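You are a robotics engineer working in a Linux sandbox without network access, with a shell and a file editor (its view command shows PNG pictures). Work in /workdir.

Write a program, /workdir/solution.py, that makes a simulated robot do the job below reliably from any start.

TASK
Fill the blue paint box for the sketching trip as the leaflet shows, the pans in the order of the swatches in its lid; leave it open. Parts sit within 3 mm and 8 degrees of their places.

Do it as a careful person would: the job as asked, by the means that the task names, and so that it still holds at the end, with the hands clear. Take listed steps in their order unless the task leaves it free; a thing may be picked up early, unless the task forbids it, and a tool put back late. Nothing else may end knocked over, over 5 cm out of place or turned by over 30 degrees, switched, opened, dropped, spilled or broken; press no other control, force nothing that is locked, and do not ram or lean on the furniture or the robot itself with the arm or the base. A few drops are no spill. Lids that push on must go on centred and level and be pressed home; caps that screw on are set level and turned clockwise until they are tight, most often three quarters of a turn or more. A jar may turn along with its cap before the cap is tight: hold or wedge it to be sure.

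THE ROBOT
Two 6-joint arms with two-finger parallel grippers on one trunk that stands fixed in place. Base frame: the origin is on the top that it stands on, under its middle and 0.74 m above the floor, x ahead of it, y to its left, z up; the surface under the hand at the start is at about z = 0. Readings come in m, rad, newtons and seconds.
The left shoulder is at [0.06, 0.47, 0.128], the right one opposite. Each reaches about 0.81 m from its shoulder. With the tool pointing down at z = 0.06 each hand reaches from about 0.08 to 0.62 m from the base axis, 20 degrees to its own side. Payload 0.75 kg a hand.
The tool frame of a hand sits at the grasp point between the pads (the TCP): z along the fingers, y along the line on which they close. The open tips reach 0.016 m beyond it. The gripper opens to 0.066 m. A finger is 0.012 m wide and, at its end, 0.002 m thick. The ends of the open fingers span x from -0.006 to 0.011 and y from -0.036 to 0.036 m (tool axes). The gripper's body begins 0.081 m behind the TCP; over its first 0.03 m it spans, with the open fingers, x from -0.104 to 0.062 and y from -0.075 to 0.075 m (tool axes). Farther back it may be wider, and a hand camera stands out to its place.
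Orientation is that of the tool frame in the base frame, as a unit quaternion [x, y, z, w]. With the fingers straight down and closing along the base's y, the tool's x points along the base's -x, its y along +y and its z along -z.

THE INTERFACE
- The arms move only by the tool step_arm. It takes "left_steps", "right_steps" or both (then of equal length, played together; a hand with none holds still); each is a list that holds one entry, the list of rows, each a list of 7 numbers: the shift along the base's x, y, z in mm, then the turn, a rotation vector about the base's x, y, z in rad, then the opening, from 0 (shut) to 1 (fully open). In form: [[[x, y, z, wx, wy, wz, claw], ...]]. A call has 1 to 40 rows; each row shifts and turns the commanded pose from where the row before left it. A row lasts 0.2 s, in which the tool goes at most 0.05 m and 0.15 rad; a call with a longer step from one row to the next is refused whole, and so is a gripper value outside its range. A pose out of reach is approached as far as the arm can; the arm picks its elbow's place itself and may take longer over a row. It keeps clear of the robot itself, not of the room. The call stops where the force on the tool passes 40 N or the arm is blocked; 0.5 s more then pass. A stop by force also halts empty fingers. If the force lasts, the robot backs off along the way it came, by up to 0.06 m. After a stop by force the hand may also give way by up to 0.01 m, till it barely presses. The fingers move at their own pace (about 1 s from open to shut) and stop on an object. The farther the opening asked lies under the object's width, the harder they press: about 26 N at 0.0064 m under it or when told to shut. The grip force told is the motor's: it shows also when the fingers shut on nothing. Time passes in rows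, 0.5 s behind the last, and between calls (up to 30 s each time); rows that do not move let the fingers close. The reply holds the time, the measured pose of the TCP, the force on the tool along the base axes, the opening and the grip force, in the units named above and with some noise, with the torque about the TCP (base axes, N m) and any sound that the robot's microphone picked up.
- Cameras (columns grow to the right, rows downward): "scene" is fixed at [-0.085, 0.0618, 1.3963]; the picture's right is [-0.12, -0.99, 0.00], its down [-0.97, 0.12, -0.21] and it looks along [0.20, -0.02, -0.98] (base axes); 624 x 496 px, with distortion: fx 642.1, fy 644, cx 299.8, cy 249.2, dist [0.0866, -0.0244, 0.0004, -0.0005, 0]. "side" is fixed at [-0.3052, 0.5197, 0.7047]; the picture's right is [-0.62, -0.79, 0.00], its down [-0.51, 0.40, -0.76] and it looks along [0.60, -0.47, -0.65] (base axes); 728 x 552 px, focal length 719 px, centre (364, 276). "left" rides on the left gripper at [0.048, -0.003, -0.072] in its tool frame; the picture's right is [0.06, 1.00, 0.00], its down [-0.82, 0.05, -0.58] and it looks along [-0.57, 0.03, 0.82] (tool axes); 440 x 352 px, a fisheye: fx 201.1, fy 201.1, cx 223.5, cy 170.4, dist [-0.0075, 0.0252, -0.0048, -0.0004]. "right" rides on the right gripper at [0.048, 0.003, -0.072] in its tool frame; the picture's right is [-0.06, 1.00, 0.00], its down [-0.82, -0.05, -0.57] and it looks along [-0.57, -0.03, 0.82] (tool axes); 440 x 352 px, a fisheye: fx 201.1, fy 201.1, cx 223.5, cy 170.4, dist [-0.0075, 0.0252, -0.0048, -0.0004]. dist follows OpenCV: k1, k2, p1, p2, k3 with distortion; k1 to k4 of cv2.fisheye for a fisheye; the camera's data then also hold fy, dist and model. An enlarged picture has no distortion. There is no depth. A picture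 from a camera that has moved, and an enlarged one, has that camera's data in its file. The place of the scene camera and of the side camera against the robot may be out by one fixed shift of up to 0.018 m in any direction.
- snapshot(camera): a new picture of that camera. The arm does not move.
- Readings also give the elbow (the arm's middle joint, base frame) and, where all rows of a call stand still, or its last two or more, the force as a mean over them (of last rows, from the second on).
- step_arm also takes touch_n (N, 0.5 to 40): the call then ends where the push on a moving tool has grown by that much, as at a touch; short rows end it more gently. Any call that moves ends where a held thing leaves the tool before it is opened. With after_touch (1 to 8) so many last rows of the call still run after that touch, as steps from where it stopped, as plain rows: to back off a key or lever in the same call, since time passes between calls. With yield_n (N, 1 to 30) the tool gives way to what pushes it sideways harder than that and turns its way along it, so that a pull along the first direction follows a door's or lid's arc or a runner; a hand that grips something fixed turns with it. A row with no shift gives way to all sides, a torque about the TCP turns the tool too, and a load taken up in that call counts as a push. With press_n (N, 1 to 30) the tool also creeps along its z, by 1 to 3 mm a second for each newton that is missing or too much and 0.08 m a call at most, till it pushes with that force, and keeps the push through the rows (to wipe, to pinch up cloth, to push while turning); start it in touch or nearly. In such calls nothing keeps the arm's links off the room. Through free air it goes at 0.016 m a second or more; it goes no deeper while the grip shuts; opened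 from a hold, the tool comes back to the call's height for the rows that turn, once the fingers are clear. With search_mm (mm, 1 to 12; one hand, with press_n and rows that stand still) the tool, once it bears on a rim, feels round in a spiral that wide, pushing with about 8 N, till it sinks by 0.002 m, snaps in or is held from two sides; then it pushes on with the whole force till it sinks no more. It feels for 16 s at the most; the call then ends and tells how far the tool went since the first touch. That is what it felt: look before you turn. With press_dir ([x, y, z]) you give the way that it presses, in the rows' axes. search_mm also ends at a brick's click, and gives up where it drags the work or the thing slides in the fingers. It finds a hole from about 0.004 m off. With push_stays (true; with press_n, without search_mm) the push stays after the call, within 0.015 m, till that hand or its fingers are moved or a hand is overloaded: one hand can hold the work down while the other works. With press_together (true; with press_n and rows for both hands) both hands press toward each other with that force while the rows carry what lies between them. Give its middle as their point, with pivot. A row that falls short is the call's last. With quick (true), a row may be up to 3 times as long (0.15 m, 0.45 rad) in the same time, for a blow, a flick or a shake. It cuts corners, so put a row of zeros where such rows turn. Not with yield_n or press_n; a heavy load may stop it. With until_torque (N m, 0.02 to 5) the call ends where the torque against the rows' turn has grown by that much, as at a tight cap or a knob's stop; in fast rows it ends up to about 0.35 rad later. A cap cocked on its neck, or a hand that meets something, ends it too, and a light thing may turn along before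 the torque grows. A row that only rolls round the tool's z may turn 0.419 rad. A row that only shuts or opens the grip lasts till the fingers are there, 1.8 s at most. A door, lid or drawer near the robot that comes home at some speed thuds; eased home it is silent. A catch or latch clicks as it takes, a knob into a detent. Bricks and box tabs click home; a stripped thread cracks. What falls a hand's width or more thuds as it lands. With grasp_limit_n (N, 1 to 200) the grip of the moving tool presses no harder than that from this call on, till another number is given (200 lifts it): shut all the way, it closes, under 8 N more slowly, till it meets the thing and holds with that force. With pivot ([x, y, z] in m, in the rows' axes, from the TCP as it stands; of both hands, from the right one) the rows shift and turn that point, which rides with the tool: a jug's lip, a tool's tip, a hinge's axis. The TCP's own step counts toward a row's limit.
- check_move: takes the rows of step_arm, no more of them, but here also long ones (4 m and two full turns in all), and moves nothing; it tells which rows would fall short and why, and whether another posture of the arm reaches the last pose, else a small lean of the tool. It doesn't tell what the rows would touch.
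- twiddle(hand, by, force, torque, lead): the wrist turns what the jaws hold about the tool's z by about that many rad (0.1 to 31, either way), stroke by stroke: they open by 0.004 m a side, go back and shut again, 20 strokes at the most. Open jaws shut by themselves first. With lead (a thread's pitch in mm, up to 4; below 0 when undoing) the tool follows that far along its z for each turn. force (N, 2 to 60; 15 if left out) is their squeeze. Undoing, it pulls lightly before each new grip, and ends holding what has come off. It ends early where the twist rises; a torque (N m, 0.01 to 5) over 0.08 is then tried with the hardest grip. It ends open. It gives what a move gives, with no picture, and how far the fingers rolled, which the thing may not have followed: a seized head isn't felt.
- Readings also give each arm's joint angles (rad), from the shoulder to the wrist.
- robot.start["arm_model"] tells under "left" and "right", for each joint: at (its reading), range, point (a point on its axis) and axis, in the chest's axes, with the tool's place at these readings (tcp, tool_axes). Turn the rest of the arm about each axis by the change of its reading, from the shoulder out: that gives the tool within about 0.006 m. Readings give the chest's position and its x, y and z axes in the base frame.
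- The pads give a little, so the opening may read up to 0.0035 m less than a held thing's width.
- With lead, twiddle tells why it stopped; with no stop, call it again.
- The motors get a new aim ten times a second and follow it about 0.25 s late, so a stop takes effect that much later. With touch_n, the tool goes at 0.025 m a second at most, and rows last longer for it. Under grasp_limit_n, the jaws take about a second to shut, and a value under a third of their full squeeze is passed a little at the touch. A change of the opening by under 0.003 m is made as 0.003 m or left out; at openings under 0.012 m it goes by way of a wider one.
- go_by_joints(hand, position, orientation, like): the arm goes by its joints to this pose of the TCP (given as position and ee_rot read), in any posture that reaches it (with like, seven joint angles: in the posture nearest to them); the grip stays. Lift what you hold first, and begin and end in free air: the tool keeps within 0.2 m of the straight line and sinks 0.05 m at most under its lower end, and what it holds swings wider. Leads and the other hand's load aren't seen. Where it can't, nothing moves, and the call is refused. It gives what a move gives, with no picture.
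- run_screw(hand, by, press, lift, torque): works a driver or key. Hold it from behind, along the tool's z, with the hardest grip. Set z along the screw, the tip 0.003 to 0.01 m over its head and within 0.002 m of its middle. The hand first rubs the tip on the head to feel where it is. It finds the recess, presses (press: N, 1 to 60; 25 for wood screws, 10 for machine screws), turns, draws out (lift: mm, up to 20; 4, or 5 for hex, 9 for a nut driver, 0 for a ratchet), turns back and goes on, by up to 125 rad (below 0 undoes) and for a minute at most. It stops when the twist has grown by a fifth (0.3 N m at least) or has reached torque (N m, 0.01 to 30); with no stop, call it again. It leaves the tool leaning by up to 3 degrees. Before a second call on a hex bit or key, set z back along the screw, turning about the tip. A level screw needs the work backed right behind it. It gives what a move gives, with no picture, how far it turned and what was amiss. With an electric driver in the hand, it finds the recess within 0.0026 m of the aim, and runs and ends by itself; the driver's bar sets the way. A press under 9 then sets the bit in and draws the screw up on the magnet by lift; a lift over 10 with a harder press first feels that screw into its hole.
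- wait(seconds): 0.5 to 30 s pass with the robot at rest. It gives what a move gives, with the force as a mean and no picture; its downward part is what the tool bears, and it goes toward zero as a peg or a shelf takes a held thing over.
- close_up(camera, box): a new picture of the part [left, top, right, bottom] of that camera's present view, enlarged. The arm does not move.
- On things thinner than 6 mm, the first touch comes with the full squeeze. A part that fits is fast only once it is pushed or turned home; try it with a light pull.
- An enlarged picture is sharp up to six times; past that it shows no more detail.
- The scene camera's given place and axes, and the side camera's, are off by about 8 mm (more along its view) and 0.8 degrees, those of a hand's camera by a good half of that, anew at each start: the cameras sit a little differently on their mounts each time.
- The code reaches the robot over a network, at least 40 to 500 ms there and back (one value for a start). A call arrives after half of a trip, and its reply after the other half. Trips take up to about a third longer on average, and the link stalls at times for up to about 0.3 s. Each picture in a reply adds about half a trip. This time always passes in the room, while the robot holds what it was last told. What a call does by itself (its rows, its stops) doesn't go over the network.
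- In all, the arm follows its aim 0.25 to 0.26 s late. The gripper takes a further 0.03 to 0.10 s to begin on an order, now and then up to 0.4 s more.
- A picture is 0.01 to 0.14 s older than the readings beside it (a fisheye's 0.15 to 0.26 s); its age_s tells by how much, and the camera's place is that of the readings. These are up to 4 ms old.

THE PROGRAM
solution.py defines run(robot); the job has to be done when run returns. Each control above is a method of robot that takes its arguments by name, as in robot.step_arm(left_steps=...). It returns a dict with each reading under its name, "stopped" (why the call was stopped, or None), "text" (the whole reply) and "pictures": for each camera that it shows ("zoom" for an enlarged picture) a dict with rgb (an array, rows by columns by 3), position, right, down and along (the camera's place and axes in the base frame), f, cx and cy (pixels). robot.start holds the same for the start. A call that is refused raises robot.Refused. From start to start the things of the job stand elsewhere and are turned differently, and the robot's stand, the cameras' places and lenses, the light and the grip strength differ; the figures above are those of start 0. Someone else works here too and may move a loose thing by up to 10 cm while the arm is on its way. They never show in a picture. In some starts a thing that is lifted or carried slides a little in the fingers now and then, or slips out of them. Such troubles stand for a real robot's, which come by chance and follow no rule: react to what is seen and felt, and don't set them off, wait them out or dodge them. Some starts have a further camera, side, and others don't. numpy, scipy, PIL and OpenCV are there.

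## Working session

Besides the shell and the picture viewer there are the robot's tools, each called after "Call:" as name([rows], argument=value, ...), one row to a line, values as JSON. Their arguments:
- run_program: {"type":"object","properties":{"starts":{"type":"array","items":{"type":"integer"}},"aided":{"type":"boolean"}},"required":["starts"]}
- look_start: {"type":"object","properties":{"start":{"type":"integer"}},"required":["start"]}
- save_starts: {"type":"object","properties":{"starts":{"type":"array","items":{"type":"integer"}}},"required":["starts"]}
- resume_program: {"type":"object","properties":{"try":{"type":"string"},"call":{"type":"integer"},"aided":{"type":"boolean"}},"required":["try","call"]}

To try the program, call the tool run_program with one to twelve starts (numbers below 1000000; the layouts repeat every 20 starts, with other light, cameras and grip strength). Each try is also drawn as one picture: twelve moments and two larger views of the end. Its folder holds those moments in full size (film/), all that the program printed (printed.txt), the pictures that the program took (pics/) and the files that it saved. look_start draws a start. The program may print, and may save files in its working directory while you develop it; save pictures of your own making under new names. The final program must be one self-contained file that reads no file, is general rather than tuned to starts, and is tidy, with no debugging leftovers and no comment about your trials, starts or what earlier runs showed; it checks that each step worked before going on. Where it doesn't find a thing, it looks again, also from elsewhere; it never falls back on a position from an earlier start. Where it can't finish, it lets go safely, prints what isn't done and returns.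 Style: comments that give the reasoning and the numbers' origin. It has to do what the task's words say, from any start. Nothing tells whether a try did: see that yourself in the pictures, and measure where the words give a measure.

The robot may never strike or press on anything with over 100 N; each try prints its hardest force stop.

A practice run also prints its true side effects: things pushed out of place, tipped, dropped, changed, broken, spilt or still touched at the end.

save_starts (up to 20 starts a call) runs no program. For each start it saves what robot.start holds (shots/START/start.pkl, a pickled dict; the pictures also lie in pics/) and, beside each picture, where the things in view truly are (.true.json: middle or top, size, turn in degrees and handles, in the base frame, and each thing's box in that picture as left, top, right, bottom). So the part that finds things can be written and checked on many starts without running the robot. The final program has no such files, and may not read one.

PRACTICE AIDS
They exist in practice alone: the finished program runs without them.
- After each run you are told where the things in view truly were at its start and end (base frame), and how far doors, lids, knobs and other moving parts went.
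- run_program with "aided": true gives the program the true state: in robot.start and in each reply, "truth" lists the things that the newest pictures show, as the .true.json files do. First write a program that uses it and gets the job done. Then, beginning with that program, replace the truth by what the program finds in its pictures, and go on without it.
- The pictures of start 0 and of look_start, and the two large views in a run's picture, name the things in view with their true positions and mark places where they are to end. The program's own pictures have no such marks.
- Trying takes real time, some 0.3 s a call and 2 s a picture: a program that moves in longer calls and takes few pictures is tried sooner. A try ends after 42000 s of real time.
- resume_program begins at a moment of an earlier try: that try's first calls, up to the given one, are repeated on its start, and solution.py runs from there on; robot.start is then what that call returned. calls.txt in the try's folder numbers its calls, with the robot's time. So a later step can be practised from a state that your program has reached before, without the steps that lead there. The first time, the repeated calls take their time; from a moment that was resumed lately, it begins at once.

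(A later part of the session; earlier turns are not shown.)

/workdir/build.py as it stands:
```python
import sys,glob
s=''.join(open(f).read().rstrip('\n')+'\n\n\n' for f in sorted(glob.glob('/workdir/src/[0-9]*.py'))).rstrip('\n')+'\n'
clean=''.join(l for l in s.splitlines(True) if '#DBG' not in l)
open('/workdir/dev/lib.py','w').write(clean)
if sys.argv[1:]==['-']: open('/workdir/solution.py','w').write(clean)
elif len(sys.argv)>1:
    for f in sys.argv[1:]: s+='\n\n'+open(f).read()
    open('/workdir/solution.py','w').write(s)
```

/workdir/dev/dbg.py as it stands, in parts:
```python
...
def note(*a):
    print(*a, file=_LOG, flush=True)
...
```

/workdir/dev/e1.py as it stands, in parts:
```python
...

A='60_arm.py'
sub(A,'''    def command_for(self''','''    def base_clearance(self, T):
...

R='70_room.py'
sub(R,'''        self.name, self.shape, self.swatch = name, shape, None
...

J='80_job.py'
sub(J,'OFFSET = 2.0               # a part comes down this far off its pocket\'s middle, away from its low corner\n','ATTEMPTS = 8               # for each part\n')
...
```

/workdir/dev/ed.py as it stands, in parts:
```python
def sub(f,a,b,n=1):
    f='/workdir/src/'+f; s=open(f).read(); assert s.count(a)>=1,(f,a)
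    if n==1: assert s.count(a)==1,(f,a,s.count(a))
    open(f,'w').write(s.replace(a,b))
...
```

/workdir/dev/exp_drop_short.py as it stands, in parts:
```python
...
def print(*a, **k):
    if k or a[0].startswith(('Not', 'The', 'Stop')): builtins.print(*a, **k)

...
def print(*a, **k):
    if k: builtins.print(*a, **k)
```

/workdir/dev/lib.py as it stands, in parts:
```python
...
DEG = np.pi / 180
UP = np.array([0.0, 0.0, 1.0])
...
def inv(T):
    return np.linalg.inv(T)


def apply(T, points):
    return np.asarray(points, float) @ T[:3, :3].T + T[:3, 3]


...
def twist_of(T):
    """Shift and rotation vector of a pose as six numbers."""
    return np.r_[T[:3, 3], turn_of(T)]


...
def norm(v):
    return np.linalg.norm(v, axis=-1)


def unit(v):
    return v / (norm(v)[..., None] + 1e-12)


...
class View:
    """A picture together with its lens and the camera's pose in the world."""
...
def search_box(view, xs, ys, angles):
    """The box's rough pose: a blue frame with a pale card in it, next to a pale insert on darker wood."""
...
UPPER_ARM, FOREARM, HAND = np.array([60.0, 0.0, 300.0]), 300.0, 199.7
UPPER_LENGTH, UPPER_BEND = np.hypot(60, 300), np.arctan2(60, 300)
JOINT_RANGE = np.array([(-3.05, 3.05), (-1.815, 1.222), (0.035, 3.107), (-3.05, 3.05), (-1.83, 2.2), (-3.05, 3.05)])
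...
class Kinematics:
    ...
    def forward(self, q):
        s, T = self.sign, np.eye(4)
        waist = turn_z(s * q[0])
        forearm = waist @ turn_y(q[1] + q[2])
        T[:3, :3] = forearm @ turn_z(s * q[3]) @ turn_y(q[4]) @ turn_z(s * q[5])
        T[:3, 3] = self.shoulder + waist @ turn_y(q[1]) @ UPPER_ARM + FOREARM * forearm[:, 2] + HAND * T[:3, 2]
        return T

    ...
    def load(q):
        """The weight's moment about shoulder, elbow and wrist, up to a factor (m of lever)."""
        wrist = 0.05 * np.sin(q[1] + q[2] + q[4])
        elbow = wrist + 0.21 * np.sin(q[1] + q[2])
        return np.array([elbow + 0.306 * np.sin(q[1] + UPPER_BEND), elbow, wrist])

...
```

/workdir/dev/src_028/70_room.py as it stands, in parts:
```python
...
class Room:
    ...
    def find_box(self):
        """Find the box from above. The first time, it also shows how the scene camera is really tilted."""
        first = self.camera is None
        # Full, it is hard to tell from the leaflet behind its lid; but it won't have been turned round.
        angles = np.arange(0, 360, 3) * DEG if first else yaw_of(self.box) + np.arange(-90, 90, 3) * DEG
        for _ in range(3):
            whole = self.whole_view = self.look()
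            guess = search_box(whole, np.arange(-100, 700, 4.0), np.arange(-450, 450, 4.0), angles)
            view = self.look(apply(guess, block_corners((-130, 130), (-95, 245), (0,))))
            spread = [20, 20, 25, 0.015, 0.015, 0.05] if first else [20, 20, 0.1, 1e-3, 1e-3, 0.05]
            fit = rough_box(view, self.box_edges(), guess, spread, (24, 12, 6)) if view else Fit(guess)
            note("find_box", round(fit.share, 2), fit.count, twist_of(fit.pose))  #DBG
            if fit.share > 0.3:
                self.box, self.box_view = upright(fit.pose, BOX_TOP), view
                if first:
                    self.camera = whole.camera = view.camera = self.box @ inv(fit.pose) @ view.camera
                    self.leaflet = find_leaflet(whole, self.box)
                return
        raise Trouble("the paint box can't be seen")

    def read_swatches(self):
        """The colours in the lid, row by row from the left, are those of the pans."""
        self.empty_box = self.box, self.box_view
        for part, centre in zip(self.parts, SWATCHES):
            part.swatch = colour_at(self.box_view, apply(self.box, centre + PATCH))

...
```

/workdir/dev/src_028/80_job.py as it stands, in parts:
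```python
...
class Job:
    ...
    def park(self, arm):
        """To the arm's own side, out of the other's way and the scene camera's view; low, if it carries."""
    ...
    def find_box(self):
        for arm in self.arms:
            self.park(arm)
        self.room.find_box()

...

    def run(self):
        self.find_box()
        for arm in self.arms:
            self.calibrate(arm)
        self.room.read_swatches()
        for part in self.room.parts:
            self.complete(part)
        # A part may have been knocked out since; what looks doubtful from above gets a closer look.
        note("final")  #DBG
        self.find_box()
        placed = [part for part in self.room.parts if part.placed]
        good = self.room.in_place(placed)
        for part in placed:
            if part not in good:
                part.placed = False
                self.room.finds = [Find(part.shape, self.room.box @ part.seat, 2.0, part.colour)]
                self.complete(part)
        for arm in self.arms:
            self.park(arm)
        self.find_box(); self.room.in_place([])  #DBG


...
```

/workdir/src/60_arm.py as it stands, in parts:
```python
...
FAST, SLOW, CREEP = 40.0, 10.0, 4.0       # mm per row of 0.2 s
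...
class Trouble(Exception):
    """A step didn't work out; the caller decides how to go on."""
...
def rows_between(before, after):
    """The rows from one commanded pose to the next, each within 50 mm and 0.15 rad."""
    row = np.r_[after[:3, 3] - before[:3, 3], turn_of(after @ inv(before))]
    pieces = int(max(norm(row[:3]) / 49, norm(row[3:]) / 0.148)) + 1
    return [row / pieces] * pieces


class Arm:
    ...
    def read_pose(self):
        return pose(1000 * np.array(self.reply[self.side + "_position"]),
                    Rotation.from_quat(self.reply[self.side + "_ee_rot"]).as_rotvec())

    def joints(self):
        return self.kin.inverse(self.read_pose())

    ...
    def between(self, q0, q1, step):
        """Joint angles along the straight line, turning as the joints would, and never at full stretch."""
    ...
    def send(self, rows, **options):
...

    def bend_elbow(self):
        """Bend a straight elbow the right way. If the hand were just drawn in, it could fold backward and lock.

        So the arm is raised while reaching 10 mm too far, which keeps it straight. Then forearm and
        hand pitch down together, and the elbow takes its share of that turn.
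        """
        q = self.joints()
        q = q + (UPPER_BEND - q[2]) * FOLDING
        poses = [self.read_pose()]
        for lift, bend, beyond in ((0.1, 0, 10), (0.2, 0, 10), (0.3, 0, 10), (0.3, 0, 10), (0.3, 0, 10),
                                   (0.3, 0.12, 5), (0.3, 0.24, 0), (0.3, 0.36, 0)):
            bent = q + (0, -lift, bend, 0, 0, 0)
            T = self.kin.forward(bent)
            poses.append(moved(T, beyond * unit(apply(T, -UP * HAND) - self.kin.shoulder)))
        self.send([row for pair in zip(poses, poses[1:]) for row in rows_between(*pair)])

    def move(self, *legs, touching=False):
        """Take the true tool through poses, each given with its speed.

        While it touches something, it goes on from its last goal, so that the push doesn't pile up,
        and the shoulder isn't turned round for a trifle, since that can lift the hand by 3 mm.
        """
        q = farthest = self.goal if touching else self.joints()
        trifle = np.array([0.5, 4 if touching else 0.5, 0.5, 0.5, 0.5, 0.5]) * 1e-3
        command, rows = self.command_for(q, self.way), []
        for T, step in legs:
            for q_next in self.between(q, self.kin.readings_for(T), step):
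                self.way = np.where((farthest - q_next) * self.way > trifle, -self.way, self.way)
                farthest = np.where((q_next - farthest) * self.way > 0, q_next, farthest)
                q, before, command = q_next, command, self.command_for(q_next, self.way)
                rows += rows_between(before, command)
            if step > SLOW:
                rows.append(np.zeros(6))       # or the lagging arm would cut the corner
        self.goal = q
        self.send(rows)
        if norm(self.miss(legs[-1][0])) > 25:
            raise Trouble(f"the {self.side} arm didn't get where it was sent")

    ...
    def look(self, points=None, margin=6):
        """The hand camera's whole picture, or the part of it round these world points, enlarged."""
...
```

```bash
cd /workdir && cat src/30_box.py | sed -n 1,200p; sed -n 1,80p src/20_views.py; ls shots | wc -l; cat dev/t72.py
```

```text
# ---------------------------------------------------------------------------
# The paint box. Its frame lies in the middle of the white insert's top, with x
# along the hinge to the right and y toward the hinge. The sizes were measured
# in enlarged pictures.
# ---------------------------------------------------------------------------

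BOX_TOP = 17.0
INSERT_SIZE = (214.0, 144.0)
CARD_CENTRE, CARD_SIZE = np.array([0.0, 153.0, -13.0]), (190.0, 120.0)
BOX_OUTLINE = ((-110.0, 110.0), (-75.0, 228.0))       # with the open lid
SWATCHES = np.array([(-74.3 + 29.7 * i, y, CARD_CENTRE[2]) for y in (179.5, 127.0) for i in range(6)])
PAN_POCKETS = [(-90.0 + 24 * i, y) for y in (50.0, 2.0) for i in range(6)]
CUP_POCKETS = [(80.0, 48.0), (80.0, 4.0)]
BLOCK_POCKET, ERASER_POCKET = (54.0, -48.0), (89.0, -48.0)
PEN_POCKET, BRUSH_POCKET = (-37.0, -34.0), (-37.0, -58.0)

INSERT_CORNERS = block_corners((-110, 0, 110), (-75, 0, 75), (0,))
INSERT_RIM = rect_edges(np.zeros(3), INSERT_SIZE)
BLUE_FRAMES = np.vstack([INSERT_RIM, rect_edges(CARD_CENTRE, CARD_SIZE)])


def blueness(rgb):
    """Near 1 on the box's blue and 0 on white, wood and black, whatever the exposure."""
    r, _, b = np.moveaxis(cv2.GaussianBlur(rgb, (0, 0), 0.7), -1, 0)
    return np.clip((b - r - 6) / (b + r + 30) / 0.2, 0, 1)


def search_box(view, xs, ys, angles):
    """The box's rough pose: a blue frame with a pale card in it, next to a pale insert on darker wood."""
    cell = xs[1] - xs[0]
    rgb, seen = view.from_above(xs, ys, BOX_TOP)
    pale = np.clip(np.log((rgb.min(2) + 1) / np.median(rgb.min(2)[seen] + 1)) / 0.4, 0, 1)
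    grid = np.arange(-int(270 / cell), int(270 / cell) + 1) * cell
    x, y = np.meshgrid(grid, grid)

    def within(centre, size, margin=0):
        return 1.0 * ((abs(x - centre[0]) < size[0] / 2 + margin) & (abs(y - centre[1]) < size[1] / 2 + margin))

    insert, card = within((0, 0), INSERT_SIZE), within(CARD_CENTRE, CARD_SIZE)
    lid_frame = within(CARD_CENTRE, CARD_SIZE, 15) - card
    surround = within((0, 0), INSERT_SIZE, 20) - insert
    templates = [mean_of(lid_frame) - mean_of(card), (mean_of(insert) - mean_of(surround) + mean_of(card)) / 2]
    score, angle = best_match([blueness(rgb) * seen, pale * seen], templates, angles)
    i, j = np.unravel_index(np.argmax(score), score.shape)
    return flat(xs[j], ys[i], BOX_TOP, angle[i, j])


def rough_box(view, edges, guess, spread, reaches):
    """The box's pose to about a pixel, in a picture that shows most of it.

    The pockets repeat every 24 mm, so the blue frames, which don't, come first. A wide
    search can stray, so narrower ones are tried too, and the pockets decide.
    """
    blue, pale, fits = 2 * blueness(view.rgb), paleness(view), []
    for first in range(len(reaches)):
        start = fit_edges(view, blue, BLUE_FRAMES, guess, guess, spread, reaches[first:]).pose
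        fits.append(fit_edges(view, pale, edges, start, guess, spread, (3, 2, 1.5)))
    return best_fit(fits)
# ---------------------------------------------------------------------------
# Pictures, and fitting the edges of a known shape to them.
# ---------------------------------------------------------------------------

class View:
    """A picture together with its lens and the camera's pose in the world."""

    def __init__(self, picture, camera=None):
        self.rgb = np.asarray(picture["rgb"], np.float32)
        self.focal = np.array([picture["f"], picture.get("fy", picture["f"])])
        self.centre = np.array([picture["cx"], picture["cy"]])
        self.dist = picture.get("dist")
        self.fisheye = picture.get("model") == "fisheye"
        axes = np.array([picture[k] for k in ("right", "down", "along")], float).T
        self.told = pose(1000 * np.array(picture["position"]), Rotation.from_matrix(axes).as_rotvec())
        self.camera = self.told if camera is None else camera
        self.hidden = np.zeros(self.rgb.shape[:2], np.uint8)

    def project(self, points):
        """Pixels of world points; far outside the picture for points behind the lens."""
        p = (np.asarray(points, float) - self.camera[:3, 3]) @ self.camera[:3, :3]
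        xy, z = p[..., :2], p[..., 2:]
        k = self.dist
        if self.fisheye:
            r = norm(xy)[..., None] + 1e-9
            a = np.arctan2(r, z)
            xy = xy / r * a * (1 + a**2 * (k[0] + a**2 * (k[1] + a**2 * (k[2] + a**2 * k[3]))))
        else:
            xy = xy / np.maximum(z, 1.0)
            if k is not None:
                # The two tangential terms come to under a pixel and are left out.
                r2 = np.minimum(norm(xy)[..., None] ** 2, 1.0)
                xy = xy * (1 + r2 * (k[0] + r2 * (k[1] + r2 * k[4])))
        return np.where(z > 1.0, xy * self.focal + self.centre, -1e4)

    def sees(self, pixels):
        """Which pixels lie in the picture and are not known to be covered."""
        h, w = self.hidden.shape
        x, y = np.moveaxis(np.rint(pixels), -1, 0)
        inside = (x > 0) & (x < w - 1) & (y > 0) & (y < h - 1)
        return inside & (self.hidden[np.clip(y, 0, h - 1).astype(int), np.clip(x, 0, w - 1).astype(int)] == 0)

    def hide(self, points, margin=3):
        """Mark what lies behind the convex body with these corners as covered."""
        pixels = self.project(points)
        if np.abs(pixels).max() < 9e3:
            hull = cv2.convexHull(np.rint(pixels).astype(np.int32))
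            cv2.fillConvexPoly(self.hidden, hull, 1)
            cv2.polylines(self.hidden, [hull], True, 1, 2 * margin)

    def colours(self, points):
        """The colours at those of the world points that can be seen."""
        pixels = self.project(points)
        x, y = np.rint(pixels[self.sees(pixels)]).astype(int).T
        return self.rgb[y, x]

    def from_above(self, xs, ys, z):
        """The picture redrawn on the level plane z, at xs (columns) and ys (rows), and where it is seen."""
        x, y = np.meshgrid(xs, ys)
        pixels = self.project(np.stack([x, y, np.full(x.shape, z)], -1)).astype(np.float32)
        return cv2.remap(self.rgb, pixels, None, cv2.INTER_LINEAR), self.sees(pixels)


def rect_edges(centre, size, inset=1.5, spacing=2.5):
    """Edge samples round a level rectangle, as rows of point, direction and outward normal."""
    rows = []
    for axis in (0, 1):
        along, across = np.eye(3)[axis], np.eye(3)[1 - axis]
        half = size[axis] / 2 - inset
        for side in (-1, 1):
            for s in np.linspace(-half, half, max(3, int(size[axis] / spacing))):
                rows.append([centre + s * along + side * size[1 - axis] / 2 * across, along, side * across])
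    return np.array(rows)


def ring_edges(centre, diameter, count=40):
    """The same round a level circle."""
    a = np.arange(count) * 2 * np.pi / count
    out = np.c_[np.cos(a), np.sin(a), 0 * a]
    return np.stack([centre + out * diameter / 2, np.cross(UP, out), out], 1)
41
from lib import *
import pickle,glob
np.set_printoptions(precision=3,suppress=True,linewidth=200)
R=[]
for f in glob.glob('/workdir/shots/*/start.pkl'):
    s=pickle.load(open(f,'rb'))
    for side in('left','right'): R.append((s[side+'_joint angles'][3],f.split('/')[3],side,np.array(s[side+'_position']),np.array(s[side+'_joint angles'])))
print(len(R)//2)
for r in sorted(R,key=lambda r:r[0])[:10]: print(*r)
```

```bash
cd /workdir/dev && cat > t73.py <<'EOF'
from lib import *
import pickle,glob
np.set_printoptions(precision=1,suppress=True,linewidth=200)
A=np.arange(0,360,3)*DEG; xs,ys=np.arange(-100,700,4.0),np.arange(-450,450,4.0)
for f in sorted(glob.glob('/workdir/shots/*/start.pkl'))[:30]:
    s=pickle.load(open(f,'rb'))
    if 'side' not in s['pictures']: continue
    a=search_box(View(s['pictures']['scene']),xs,ys,A); b=search_box(View(s['pictures']['side']),xs,ys,A)
    print(f.split('/')[3], twist_of(inv(a)@b)*[1,1,1,57,57,57])
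EOF
time python3 t73.py
```

```text
0 [-8.  8.  0.  0.  0.  3.]
1 [-28. -40.   0.   0.   0.  -0.]
10 [ 0.  0.  0.  0.  0. -3.]
109 [-8. 32.  0.  0.  0. -0.]
11 [ 8.  8.  0.  0.  0. -0.]
111 [-16.  304.    0.    0.    0.  179.1]
112 [  28.   312.     0.    -0.    -0.  -179.1]
113 [-4.2 19.6  0.   0.   0.  -3. ]
12 [   8.   -12.     0.    -0.    -0.  -179.1]
129 [-12.  304.    0.    0.    0.  179.1]
13 [12.6 -0.8  0.   0.   0.  -0. ]
131 [ 24.  288.    0.    0.    0.  179.1]
132 [-4. -4.  0.  0.  0. -0.]
133 [ 1.2 33.   0.   0.   0.  -0. ]
14 [184.  320.    0.    0.    0.   89.5]
149 [-316.   204.     0.    -0.    -0.   -92.5]
15 [0. 0. 0. 0. 0. 0.]
153 [-10.1 -10.3   0.    0.    0.   -0. ]
16 [-19.1 -10.    0.    0.    0.   -0. ]
17 [  -0.   -32.     0.    -0.    -0.  -179.1]
173 [-5.6  7.   0.   0.   0.  -0. ]
18 [ 12.1 305.    0.    0.    0.  179.1]
19 [  12.   320.     0.    -0.    -0.  -176.1]
193 [ 7.   5.6  0.   0.   0.  -3. ]
2 [196.  308.    0.    0.    0.   89.5]
3 [  28. -168.    0.    0.    0.   -0.]
4 [  8. -16.   0.   0.   0.  -0.]
5 [   4.   308.     0.    -0.    -0.  -179.1]
53 [-4.2 19.6  0.   0.   0.  -0. ]
6 [ -8.6 -11.6   0.    0.    0.   -3. ]
real	1m2.868s
user	1m2.594s
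sys	0m0.384s
```

```bash
cd /workdir/dev && cat > /tmp/e.py <<'EOF'
from ed import *
between('60_arm.py','    def bend_elbow(self):','    def move(self, *legs',
'''    def straight(self):
        return self.reply[self.side + "_joint angles"][3] < UPPER_BEND + 0.15

    def bend_elbow(self):
        """Bend a straight elbow the right way. If the hand were just drawn in, it could fold backward and lock.

        To fold backward, the wrist would have to turn farther, so that is first turned to its end.
        The shoulder takes back half of the bend, which keeps the wrist at its height.
        """
        if not self.straight():
            return
        q = self.joints()
        q[4] = JOINT_RANGE[4, 1]
        turned, bent = self.kin.forward(q), self.kin.forward(q + (0, -0.2, 0.4, 0, 0, 0))
        self.send(rows_between(self.read_pose(), turned) + rows_between(turned, bent))
        if self.straight():
            raise Trouble(f"the {self.side} elbow doesn't bend")

''')
between('80_job.py','    def run(self):','        self.room.read_swatches()',
'''    def persist(self, step, *arguments):
        """Carry out a step that can simply be begun again, three times at most."""
        for _ in range(2):
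            try:
                return step(*arguments)
            except self.troubles as trouble:
                print(f"Trying again: {trouble}")
        return step(*arguments)

    def run(self):
        for arm in self.arms:
            self.persist(arm.bend_elbow)
        self.persist(self.find_box)
        for arm in self.arms:
            self.persist(self.calibrate, arm)
''')
sub('80_job.py','''        note("final")  #DBG
        self.find_box()
''','''        note("final")  #DBG
        self.persist(self.find_box)
''')
sub('80_job.py','''        for arm in self.arms:
            self.park(arm)
        self.find_box(); self''','''        for arm in self.arms:
            self.persist(self.park, arm)
        self.find_box(); self''')
sub('70_room.py','''        for _ in range(3):
            whole = self.whole_view = self.look()
            guess = search_box(whole, np.arange''','''        for last in (False, False, True):
            whole = overview = self.whole_view = self.look()
            if last and "side" in self.robot.start["pictures"]:
                overview = View(self.robot.snapshot(camera="side")["pictures"]["side"])
            guess = search_box(overview, np.arange''')
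EOF
PYTHONPATH=. python3 /tmp/e.py && cd .. && cat > dev/exp_e3.py <<'EOF'
def run(robot):
    job = Job(robot); arm = job.arms[1]
    def show(t): r = arm.reply; print(t, r['right_joint angles'][1:6:2], r['right_position'], end='; ')
    show('start'); q0 = arm.joints()
    arm.bend_elbow(); show('bent'); job.park(job.arms[0]); job.park(arm); show('parked')
    for k in range(2):
        arm.move((arm.kin.forward(q0 + (0, .1 * k, 0, 0, -.1 * k, 0)), FAST))
        out = unit(apply(arm.read_pose(), -UP * HAND) - arm.kin.shoulder)
        axis = np.cross(UP, out); axis /= norm(axis)
        try:
            for row in (np.r_[8 * out, 0, 0, 0], np.r_[4 * out, 0, 0, 0]): arm.send([row])
            show('out')
            q = arm.joints(); T = arm.read_pose()
            arm.send(rows_between(T, arm.kin.forward(q - (0, 0, .1, 0, .1, 0))))
            arm.send([np.r_[-4 * out, 0, 0, 0]])
        except Trouble as e: print(e)
        show('locked?'); arm.bend_elbow(); show('bent'); job.park(arm); show('parked')
EOF
python3 build.py dev/dbg.py dev/exp_e3.py
```

```text
(no output)
```

Call:
run_program(starts=[53,9], aided=true)

```text
start 53: the program crashed; ended at 31 s after 16 calls; force stops 0; side effects: none; picture: runs/034_start53/film.png
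truly, at the start (base frame, m): blue paint box middle [0.183, -0.033, 0.008], turned -103.0 degrees; large yellow paint pan middle [0.139, 0.27, 0.006], turned -106.0 degrees; large orange paint pan middle [0.172, 0.153, 0.006], turned -130.0 degrees; large red paint pan middle [0.359, 0.095, 0.006], turned 140.0 degrees; large pink paint pan middle [0.314, 0.277, 0.006], turned 20.0 degrees; large purple paint pan middle [0.361, 0.366, 0.006], turned 66.0 degrees; large blue paint pan middle [0.061, 0.304, 0.006], turned 158.0 degrees; large teal paint pan middle [0.106, 0.173, 0.006], turned 164.0 degrees; large green paint pan middle [0.276, 0.38, 0.006], turned -41.0 degrees; large beige paint pan middle [0.258, 0.249, 0.006], turned 99.0 degrees; large brown paint pan middle [0.042, 0.248, 0.006], turned -69.0 degrees; large grey paint pan middle [0.366, 0.175, 0.006], turned -101.0 degrees; large black paint pan middle [0.246, 0.135, 0.006], turned 7.0 degrees; little water cup middle [0.027, -0.21, 0.011], turned -7.0 degrees; little water cup middle [0.009, -0.285, 0.011], turned 127.0 degrees; blotting block middle [0.264, -0.356, 0.01], turned 110.0 degrees
truly, at the end (base frame, m): blue paint box middle [0.183, -0.033, 0.008], turned -103.0 degrees; large yellow paint pan middle [0.139, 0.27, 0.006], turned -106.0 degrees; large orange paint pan middle [0.172, 0.153, 0.006], turned -130.0 degrees; large red paint pan middle [0.359, 0.095, 0.006], turned 140.0 degrees; large pink paint pan middle [0.314, 0.277, 0.006], turned 20.0 degrees; large purple paint pan middle [0.361, 0.366, 0.006], turned 66.0 degrees; large blue paint pan middle [0.061, 0.304, 0.006], turned 158.0 degrees; large teal paint pan middle [0.106, 0.173, 0.006], turned 164.0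 degrees; large green paint pan middle [0.276, 0.38, 0.006], turned -41.0 degrees; large beige paint pan middle [0.258, 0.249, 0.006], turned 99.0 degrees; large brown paint pan middle [0.042, 0.248, 0.006], turned -69.0 degrees; large grey paint pan middle [0.366, 0.175, 0.006], turned -101.0 degrees; large black paint pan middle [0.246, 0.135, 0.006], turned 7.0 degrees; little water cup middle [0.027, -0.21, 0.011], turned -7.0 degrees; little water cup middle [0.009, -0.285, 0.011], turned 127.0 degrees; blotting block middle [0.264, -0.356, 0.01], turned 110.0 degrees
start [0.897, 0.18, 2.075] [0.3522, -0.0233, 0.2115]; bent [0.688, 0.614, 2.187] [0.311, -0.087, 0.2139]; parked [-0.552, 1.869, 1.815] [0.2428, -0.5035, 0.2903]; out [0.836, 0.318, 2.007] [0.3497, -0.0227, 0.2069]; locked? [0.766, 0.407, 1.81] [0.3642, -0.0009, 0.2223]; bent [0.766, 0.407, 1.81] [0.3642, -0.0009, 0.2223]; parked [-0.546, 1.855, 1.831] [0.2416, -0.5067, 0.2931]; out [0.965, 0.258, 1.943] [0.3627, -0.0019, 0.1525]; locked? [1.028, 0.037, 1.904] [0.3774, 0.0208, 0.1805]; bent [0.681, 0.764, 2.192] [0.2985, -0.103, 0.1856]; Traceback (most recent call last):
  File "<frozen runpy>", line 203, in _run_module_as_main
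  File "<frozen runpy>", line 88, in _run_code
  File "solution.py", line 2000, in run
    show('locked?'); arm.bend_elbow(); show('bent'); job.park(arm); show('parked')
                                                     ~~~~~~~~^^^^^
  File "solution.py", line 1453, in park
    arm.move((raised(arm.tool(), 200), FAST), (target, FAST))
    ~~~~~~~~^^^^^^^^^^^^^^^^^^^^^^^^^^^^^^^^^^^^^^^^^^^^^^^^^
  File "solution.py", line 1070, in move
    raise Trouble(f"the {self.side} arm didn't get where it was sent")
<run_path>.Trouble: the right arm didn't get where it was sent

start 9: the program ran to its end; ended at 29 s after 15 calls; force stops 0; side effects: none; picture: runs/034_start9/film.png
truly, at the start (base frame, m): blue paint box middle [0.31, -0.04, 0.008], turned -90.0 degrees; large yellow paint pan middle [0.32, 0.141, 0.006], turned 61.0 degrees; large orange paint pan middle [0.165, 0.013, 0.006], turned 158.0 degrees; large red paint pan middle [0.568, 0.246, 0.006], turned -63.0 degrees; large pink paint pan middle [0.326, 0.424, 0.006], turned -56.0 degrees; large purple paint pan middle [0.436, 0.151, 0.006], turned 77.0 degrees; large blue paint pan middle [0.497, 0.163, 0.006], turned -128.0 degrees; large teal paint pan middle [0.093, 0.103, 0.006], turned 104.0 degrees; large green paint pan middle [0.312, 0.345, 0.006], turned 136.0 degrees; large beige paint pan middle [0.302, 0.209, 0.006], turned -104.0 degrees; large brown paint pan middle [0.254, 0.175, 0.006], turned -15.0 degrees; large grey paint pan middle [0.159, 0.1, 0.006], turned 132.0 degrees; large black paint pan middle [0.294, 0.282, 0.006], turned 74.0 degrees; little water cup middle [0.113, -0.27, 0.011], turned 76.0 degrees; little water cup middle [0.146, -0.203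, 0.011], turned 106.0 degrees; blotting block middle [0.368, -0.358, 0.01], turned 13.0 degrees
truly, at the end (base frame, m): blue paint box middle [0.31, -0.04, 0.008], turned -90.0 degrees; large yellow paint pan middle [0.32, 0.141, 0.006], turned 61.0 degrees; large orange paint pan middle [0.165, 0.013, 0.006], turned 158.0 degrees; large red paint pan middle [0.568, 0.246, 0.006], turned -63.0 degrees; large pink paint pan middle [0.326, 0.424, 0.006], turned -56.0 degrees; large purple paint pan middle [0.436, 0.151, 0.006], turned 77.0 degrees; large blue paint pan middle [0.497, 0.163, 0.006], turned -128.0 degrees; large teal paint pan middle [0.093, 0.103, 0.006], turned 104.0 degrees; large green paint pan middle [0.312, 0.345, 0.006], turned 136.0 degrees; large beige paint pan middle [0.302, 0.209, 0.006], turned -104.0 degrees; large brown paint pan middle [0.254, 0.175, 0.006], turned -15.0 degrees; large grey paint pan middle [0.159, 0.1, 0.006], turned 132.0 degrees; large black paint pan middle [0.294, 0.282, 0.006], turned 74.0 degrees; little water cup middle [0.113, -0.27, 0.011], turned 76.0 degrees; little water cup middle [0.146, -0.203, 0.011], turned 106.0 degrees; blotting block middle [0.368, -0.358, 0.01], turned 13.0 degrees
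start [0.853, 0.272, 2.033] [0.3522, -0.0247, 0.21]; bent [0.654, 0.686, 2.196] [0.304, -0.0978, 0.2138]; parked [-0.546, 1.873, 1.813] [0.2435, -0.5031, 0.2884]; out [0.85, 0.284, 2.028] [0.3493, -0.0232, 0.2086]; locked? [0.759, 0.407, 1.815] [0.3637, -0.0027, 0.2255]; bent [0.759, 0.407, 1.815] [0.3637, -0.0027, 0.2255]; parked [-0.552, 1.874, 1.82] [0.2414, -0.5043, 0.2888]; out [0.956, 0.278, 1.939] [0.3658, -0.005, 0.152]; locked? [0.888, 0.36, 1.744] [0.3817, 0.0184, 0.1682]; bent [0.888, 0.36, 1.744] [0.3817, 0.0184, 0.1682]; parked [-0.548, 1.868, 1.822] [0.2419, -0.5033, 0.2904];
```

```bash
cd /workdir && python3 build.py - && cp -r src dev/src_035 && awk 'length>120' solution.py | wc -l; wc -l solution.py; grep -n "note(\|keep(\|DBG\|open(\|truth" solution.py; python3 -m pyflakes solution.py 2>&1 | head; sed -n 1,140p solution.py
```

```text
0
1924 solution.py
python3.13: No module named pyflakes
"""Fill the paint box as the leaflet shows.

The leaflet's steps are: the twelve pans in the order of the lid's swatches, the two water cups,
the blotting block, the eraser, the pen and the brush.

The scene camera finds the box and the parts. The arms' readings are off by more than a pocket's
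play, so each arm is first calibrated on the box, and its own camera then measures each part on the
table, in the fingers and in its pocket. After any trouble, the program looks anew and tries again.
"""
import cv2
import numpy as np
from scipy.optimize import least_squares, linear_sum_assignment
from scipy.spatial.transform import Rotation

# ---------------------------------------------------------------------------
# Geometry. Lengths are in mm, angles in rad, poses are 4 x 4 matrices.
# ---------------------------------------------------------------------------

DEG = np.pi / 180
UP = np.array([0.0, 0.0, 1.0])


def pose(shift=(0, 0, 0), turn=(0, 0, 0)):
    """The pose with this origin and this rotation vector."""
    T = np.eye(4)
    T[:3, :3] = cv2.Rodrigues(np.array(turn, float))[0]
    T[:3, 3] = shift
    return T


def flat(x, y, z, yaw):
    """The pose of a thing that stands upright."""
    return pose((x, y, z), (0, 0, yaw))


def inv(T):
    return np.linalg.inv(T)


def apply(T, points):
    return np.asarray(points, float) @ T[:3, :3].T + T[:3, 3]


def moved(T, shift):
    """T shifted along the world's axes."""
    return pose(shift) @ T


def turn_of(T):
    return Rotation.from_matrix(T[:3, :3]).as_rotvec()


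def twist_of(T):
    """Shift and rotation vector of a pose as six numbers."""
    return np.r_[T[:3, 3], turn_of(T)]


def yaw_of(T):
    return np.arctan2(T[1, 0] - T[0, 1], T[0, 0] + T[1, 1])


def upright(T, z):
    """T without its tilt, at this height."""
    return flat(T[0, 3], T[1, 3], z, yaw_of(T))


def tilt_of(T):
    return np.arccos(np.clip(T[2, 2], -1, 1))


def norm(v):
    return np.linalg.norm(v, axis=-1)


def unit(v):
    return v / (norm(v)[..., None] + 1e-12)


def block_corners(x, y, z):
    """The eight corners of a cuboid, given by its three ranges."""
    return np.array([(a, b, c) for a in x for b in y for c in z], float)


# ---------------------------------------------------------------------------
# Pictures, and fitting the edges of a known shape to them.
# ---------------------------------------------------------------------------

class View:
    """A picture together with its lens and the camera's pose in the world."""

    def __init__(self, picture, camera=None):
        self.rgb = np.asarray(picture["rgb"], np.float32)
        self.focal = np.array([picture["f"], picture.get("fy", picture["f"])])
        self.centre = np.array([picture["cx"], picture["cy"]])
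        self.dist = picture.get("dist")
        self.fisheye = picture.get("model") == "fisheye"
        axes = np.array([picture[k] for k in ("right", "down", "along")], float).T
        self.told = pose(1000 * np.array(picture["position"]), Rotation.from_matrix(axes).as_rotvec())
        self.camera = self.told if camera is None else camera
        self.hidden = np.zeros(self.rgb.shape[:2], np.uint8)

    def project(self, points):
        """Pixels of world points; far outside the picture for points behind the lens."""
        p = (np.asarray(points, float) - self.camera[:3, 3]) @ self.camera[:3, :3]
        xy, z = p[..., :2], p[..., 2:]
        k = self.dist
        if self.fisheye:
            r = norm(xy)[..., None] + 1e-9
            a = np.arctan2(r, z)
            xy = xy / r * a * (1 + a**2 * (k[0] + a**2 * (k[1] + a**2 * (k[2] + a**2 * k[3]))))
        else:
            xy = xy / np.maximum(z, 1.0)
            if k is not None:
                # The two tangential terms come to under a pixel and are left out.
                r2 = np.minimum(norm(xy)[..., None] ** 2, 1.0)
                xy = xy * (1 + r2 * (k[0] + r2 * (k[1] + r2 * k[4])))
        return np.where(z > 1.0, xy * self.focal + self.centre, -1e4)

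    def sees(self, pixels):
        """Which pixels lie in the picture and are not known to be covered."""
        h, w = self.hidden.shape
        x, y = np.moveaxis(np.rint(pixels), -1, 0)
        inside = (x > 0) & (x < w - 1) & (y > 0) & (y < h - 1)
        return inside & (self.hidden[np.clip(y, 0, h - 1).astype(int), np.clip(x, 0, w - 1).astype(int)] == 0)

    def hide(self, points, margin=3):
        """Mark what lies behind the convex body with these corners as covered."""
        pixels = self.project(points)
        if np.abs(pixels).max() < 9e3:
            hull = cv2.convexHull(np.rint(pixels).astype(np.int32))
            cv2.fillConvexPoly(self.hidden, hull, 1)
            cv2.polylines(self.hidden, [hull], True, 1, 2 * margin)

    def colours(self, points):
        """The colours at those of the world points that can be seen."""
        pixels = self.project(points)
        x, y = np.rint(pixels[self.sees(pixels)]).astype(int).T
        return self.rgb[y, x]

    def from_above(self, xs, ys, z):
```

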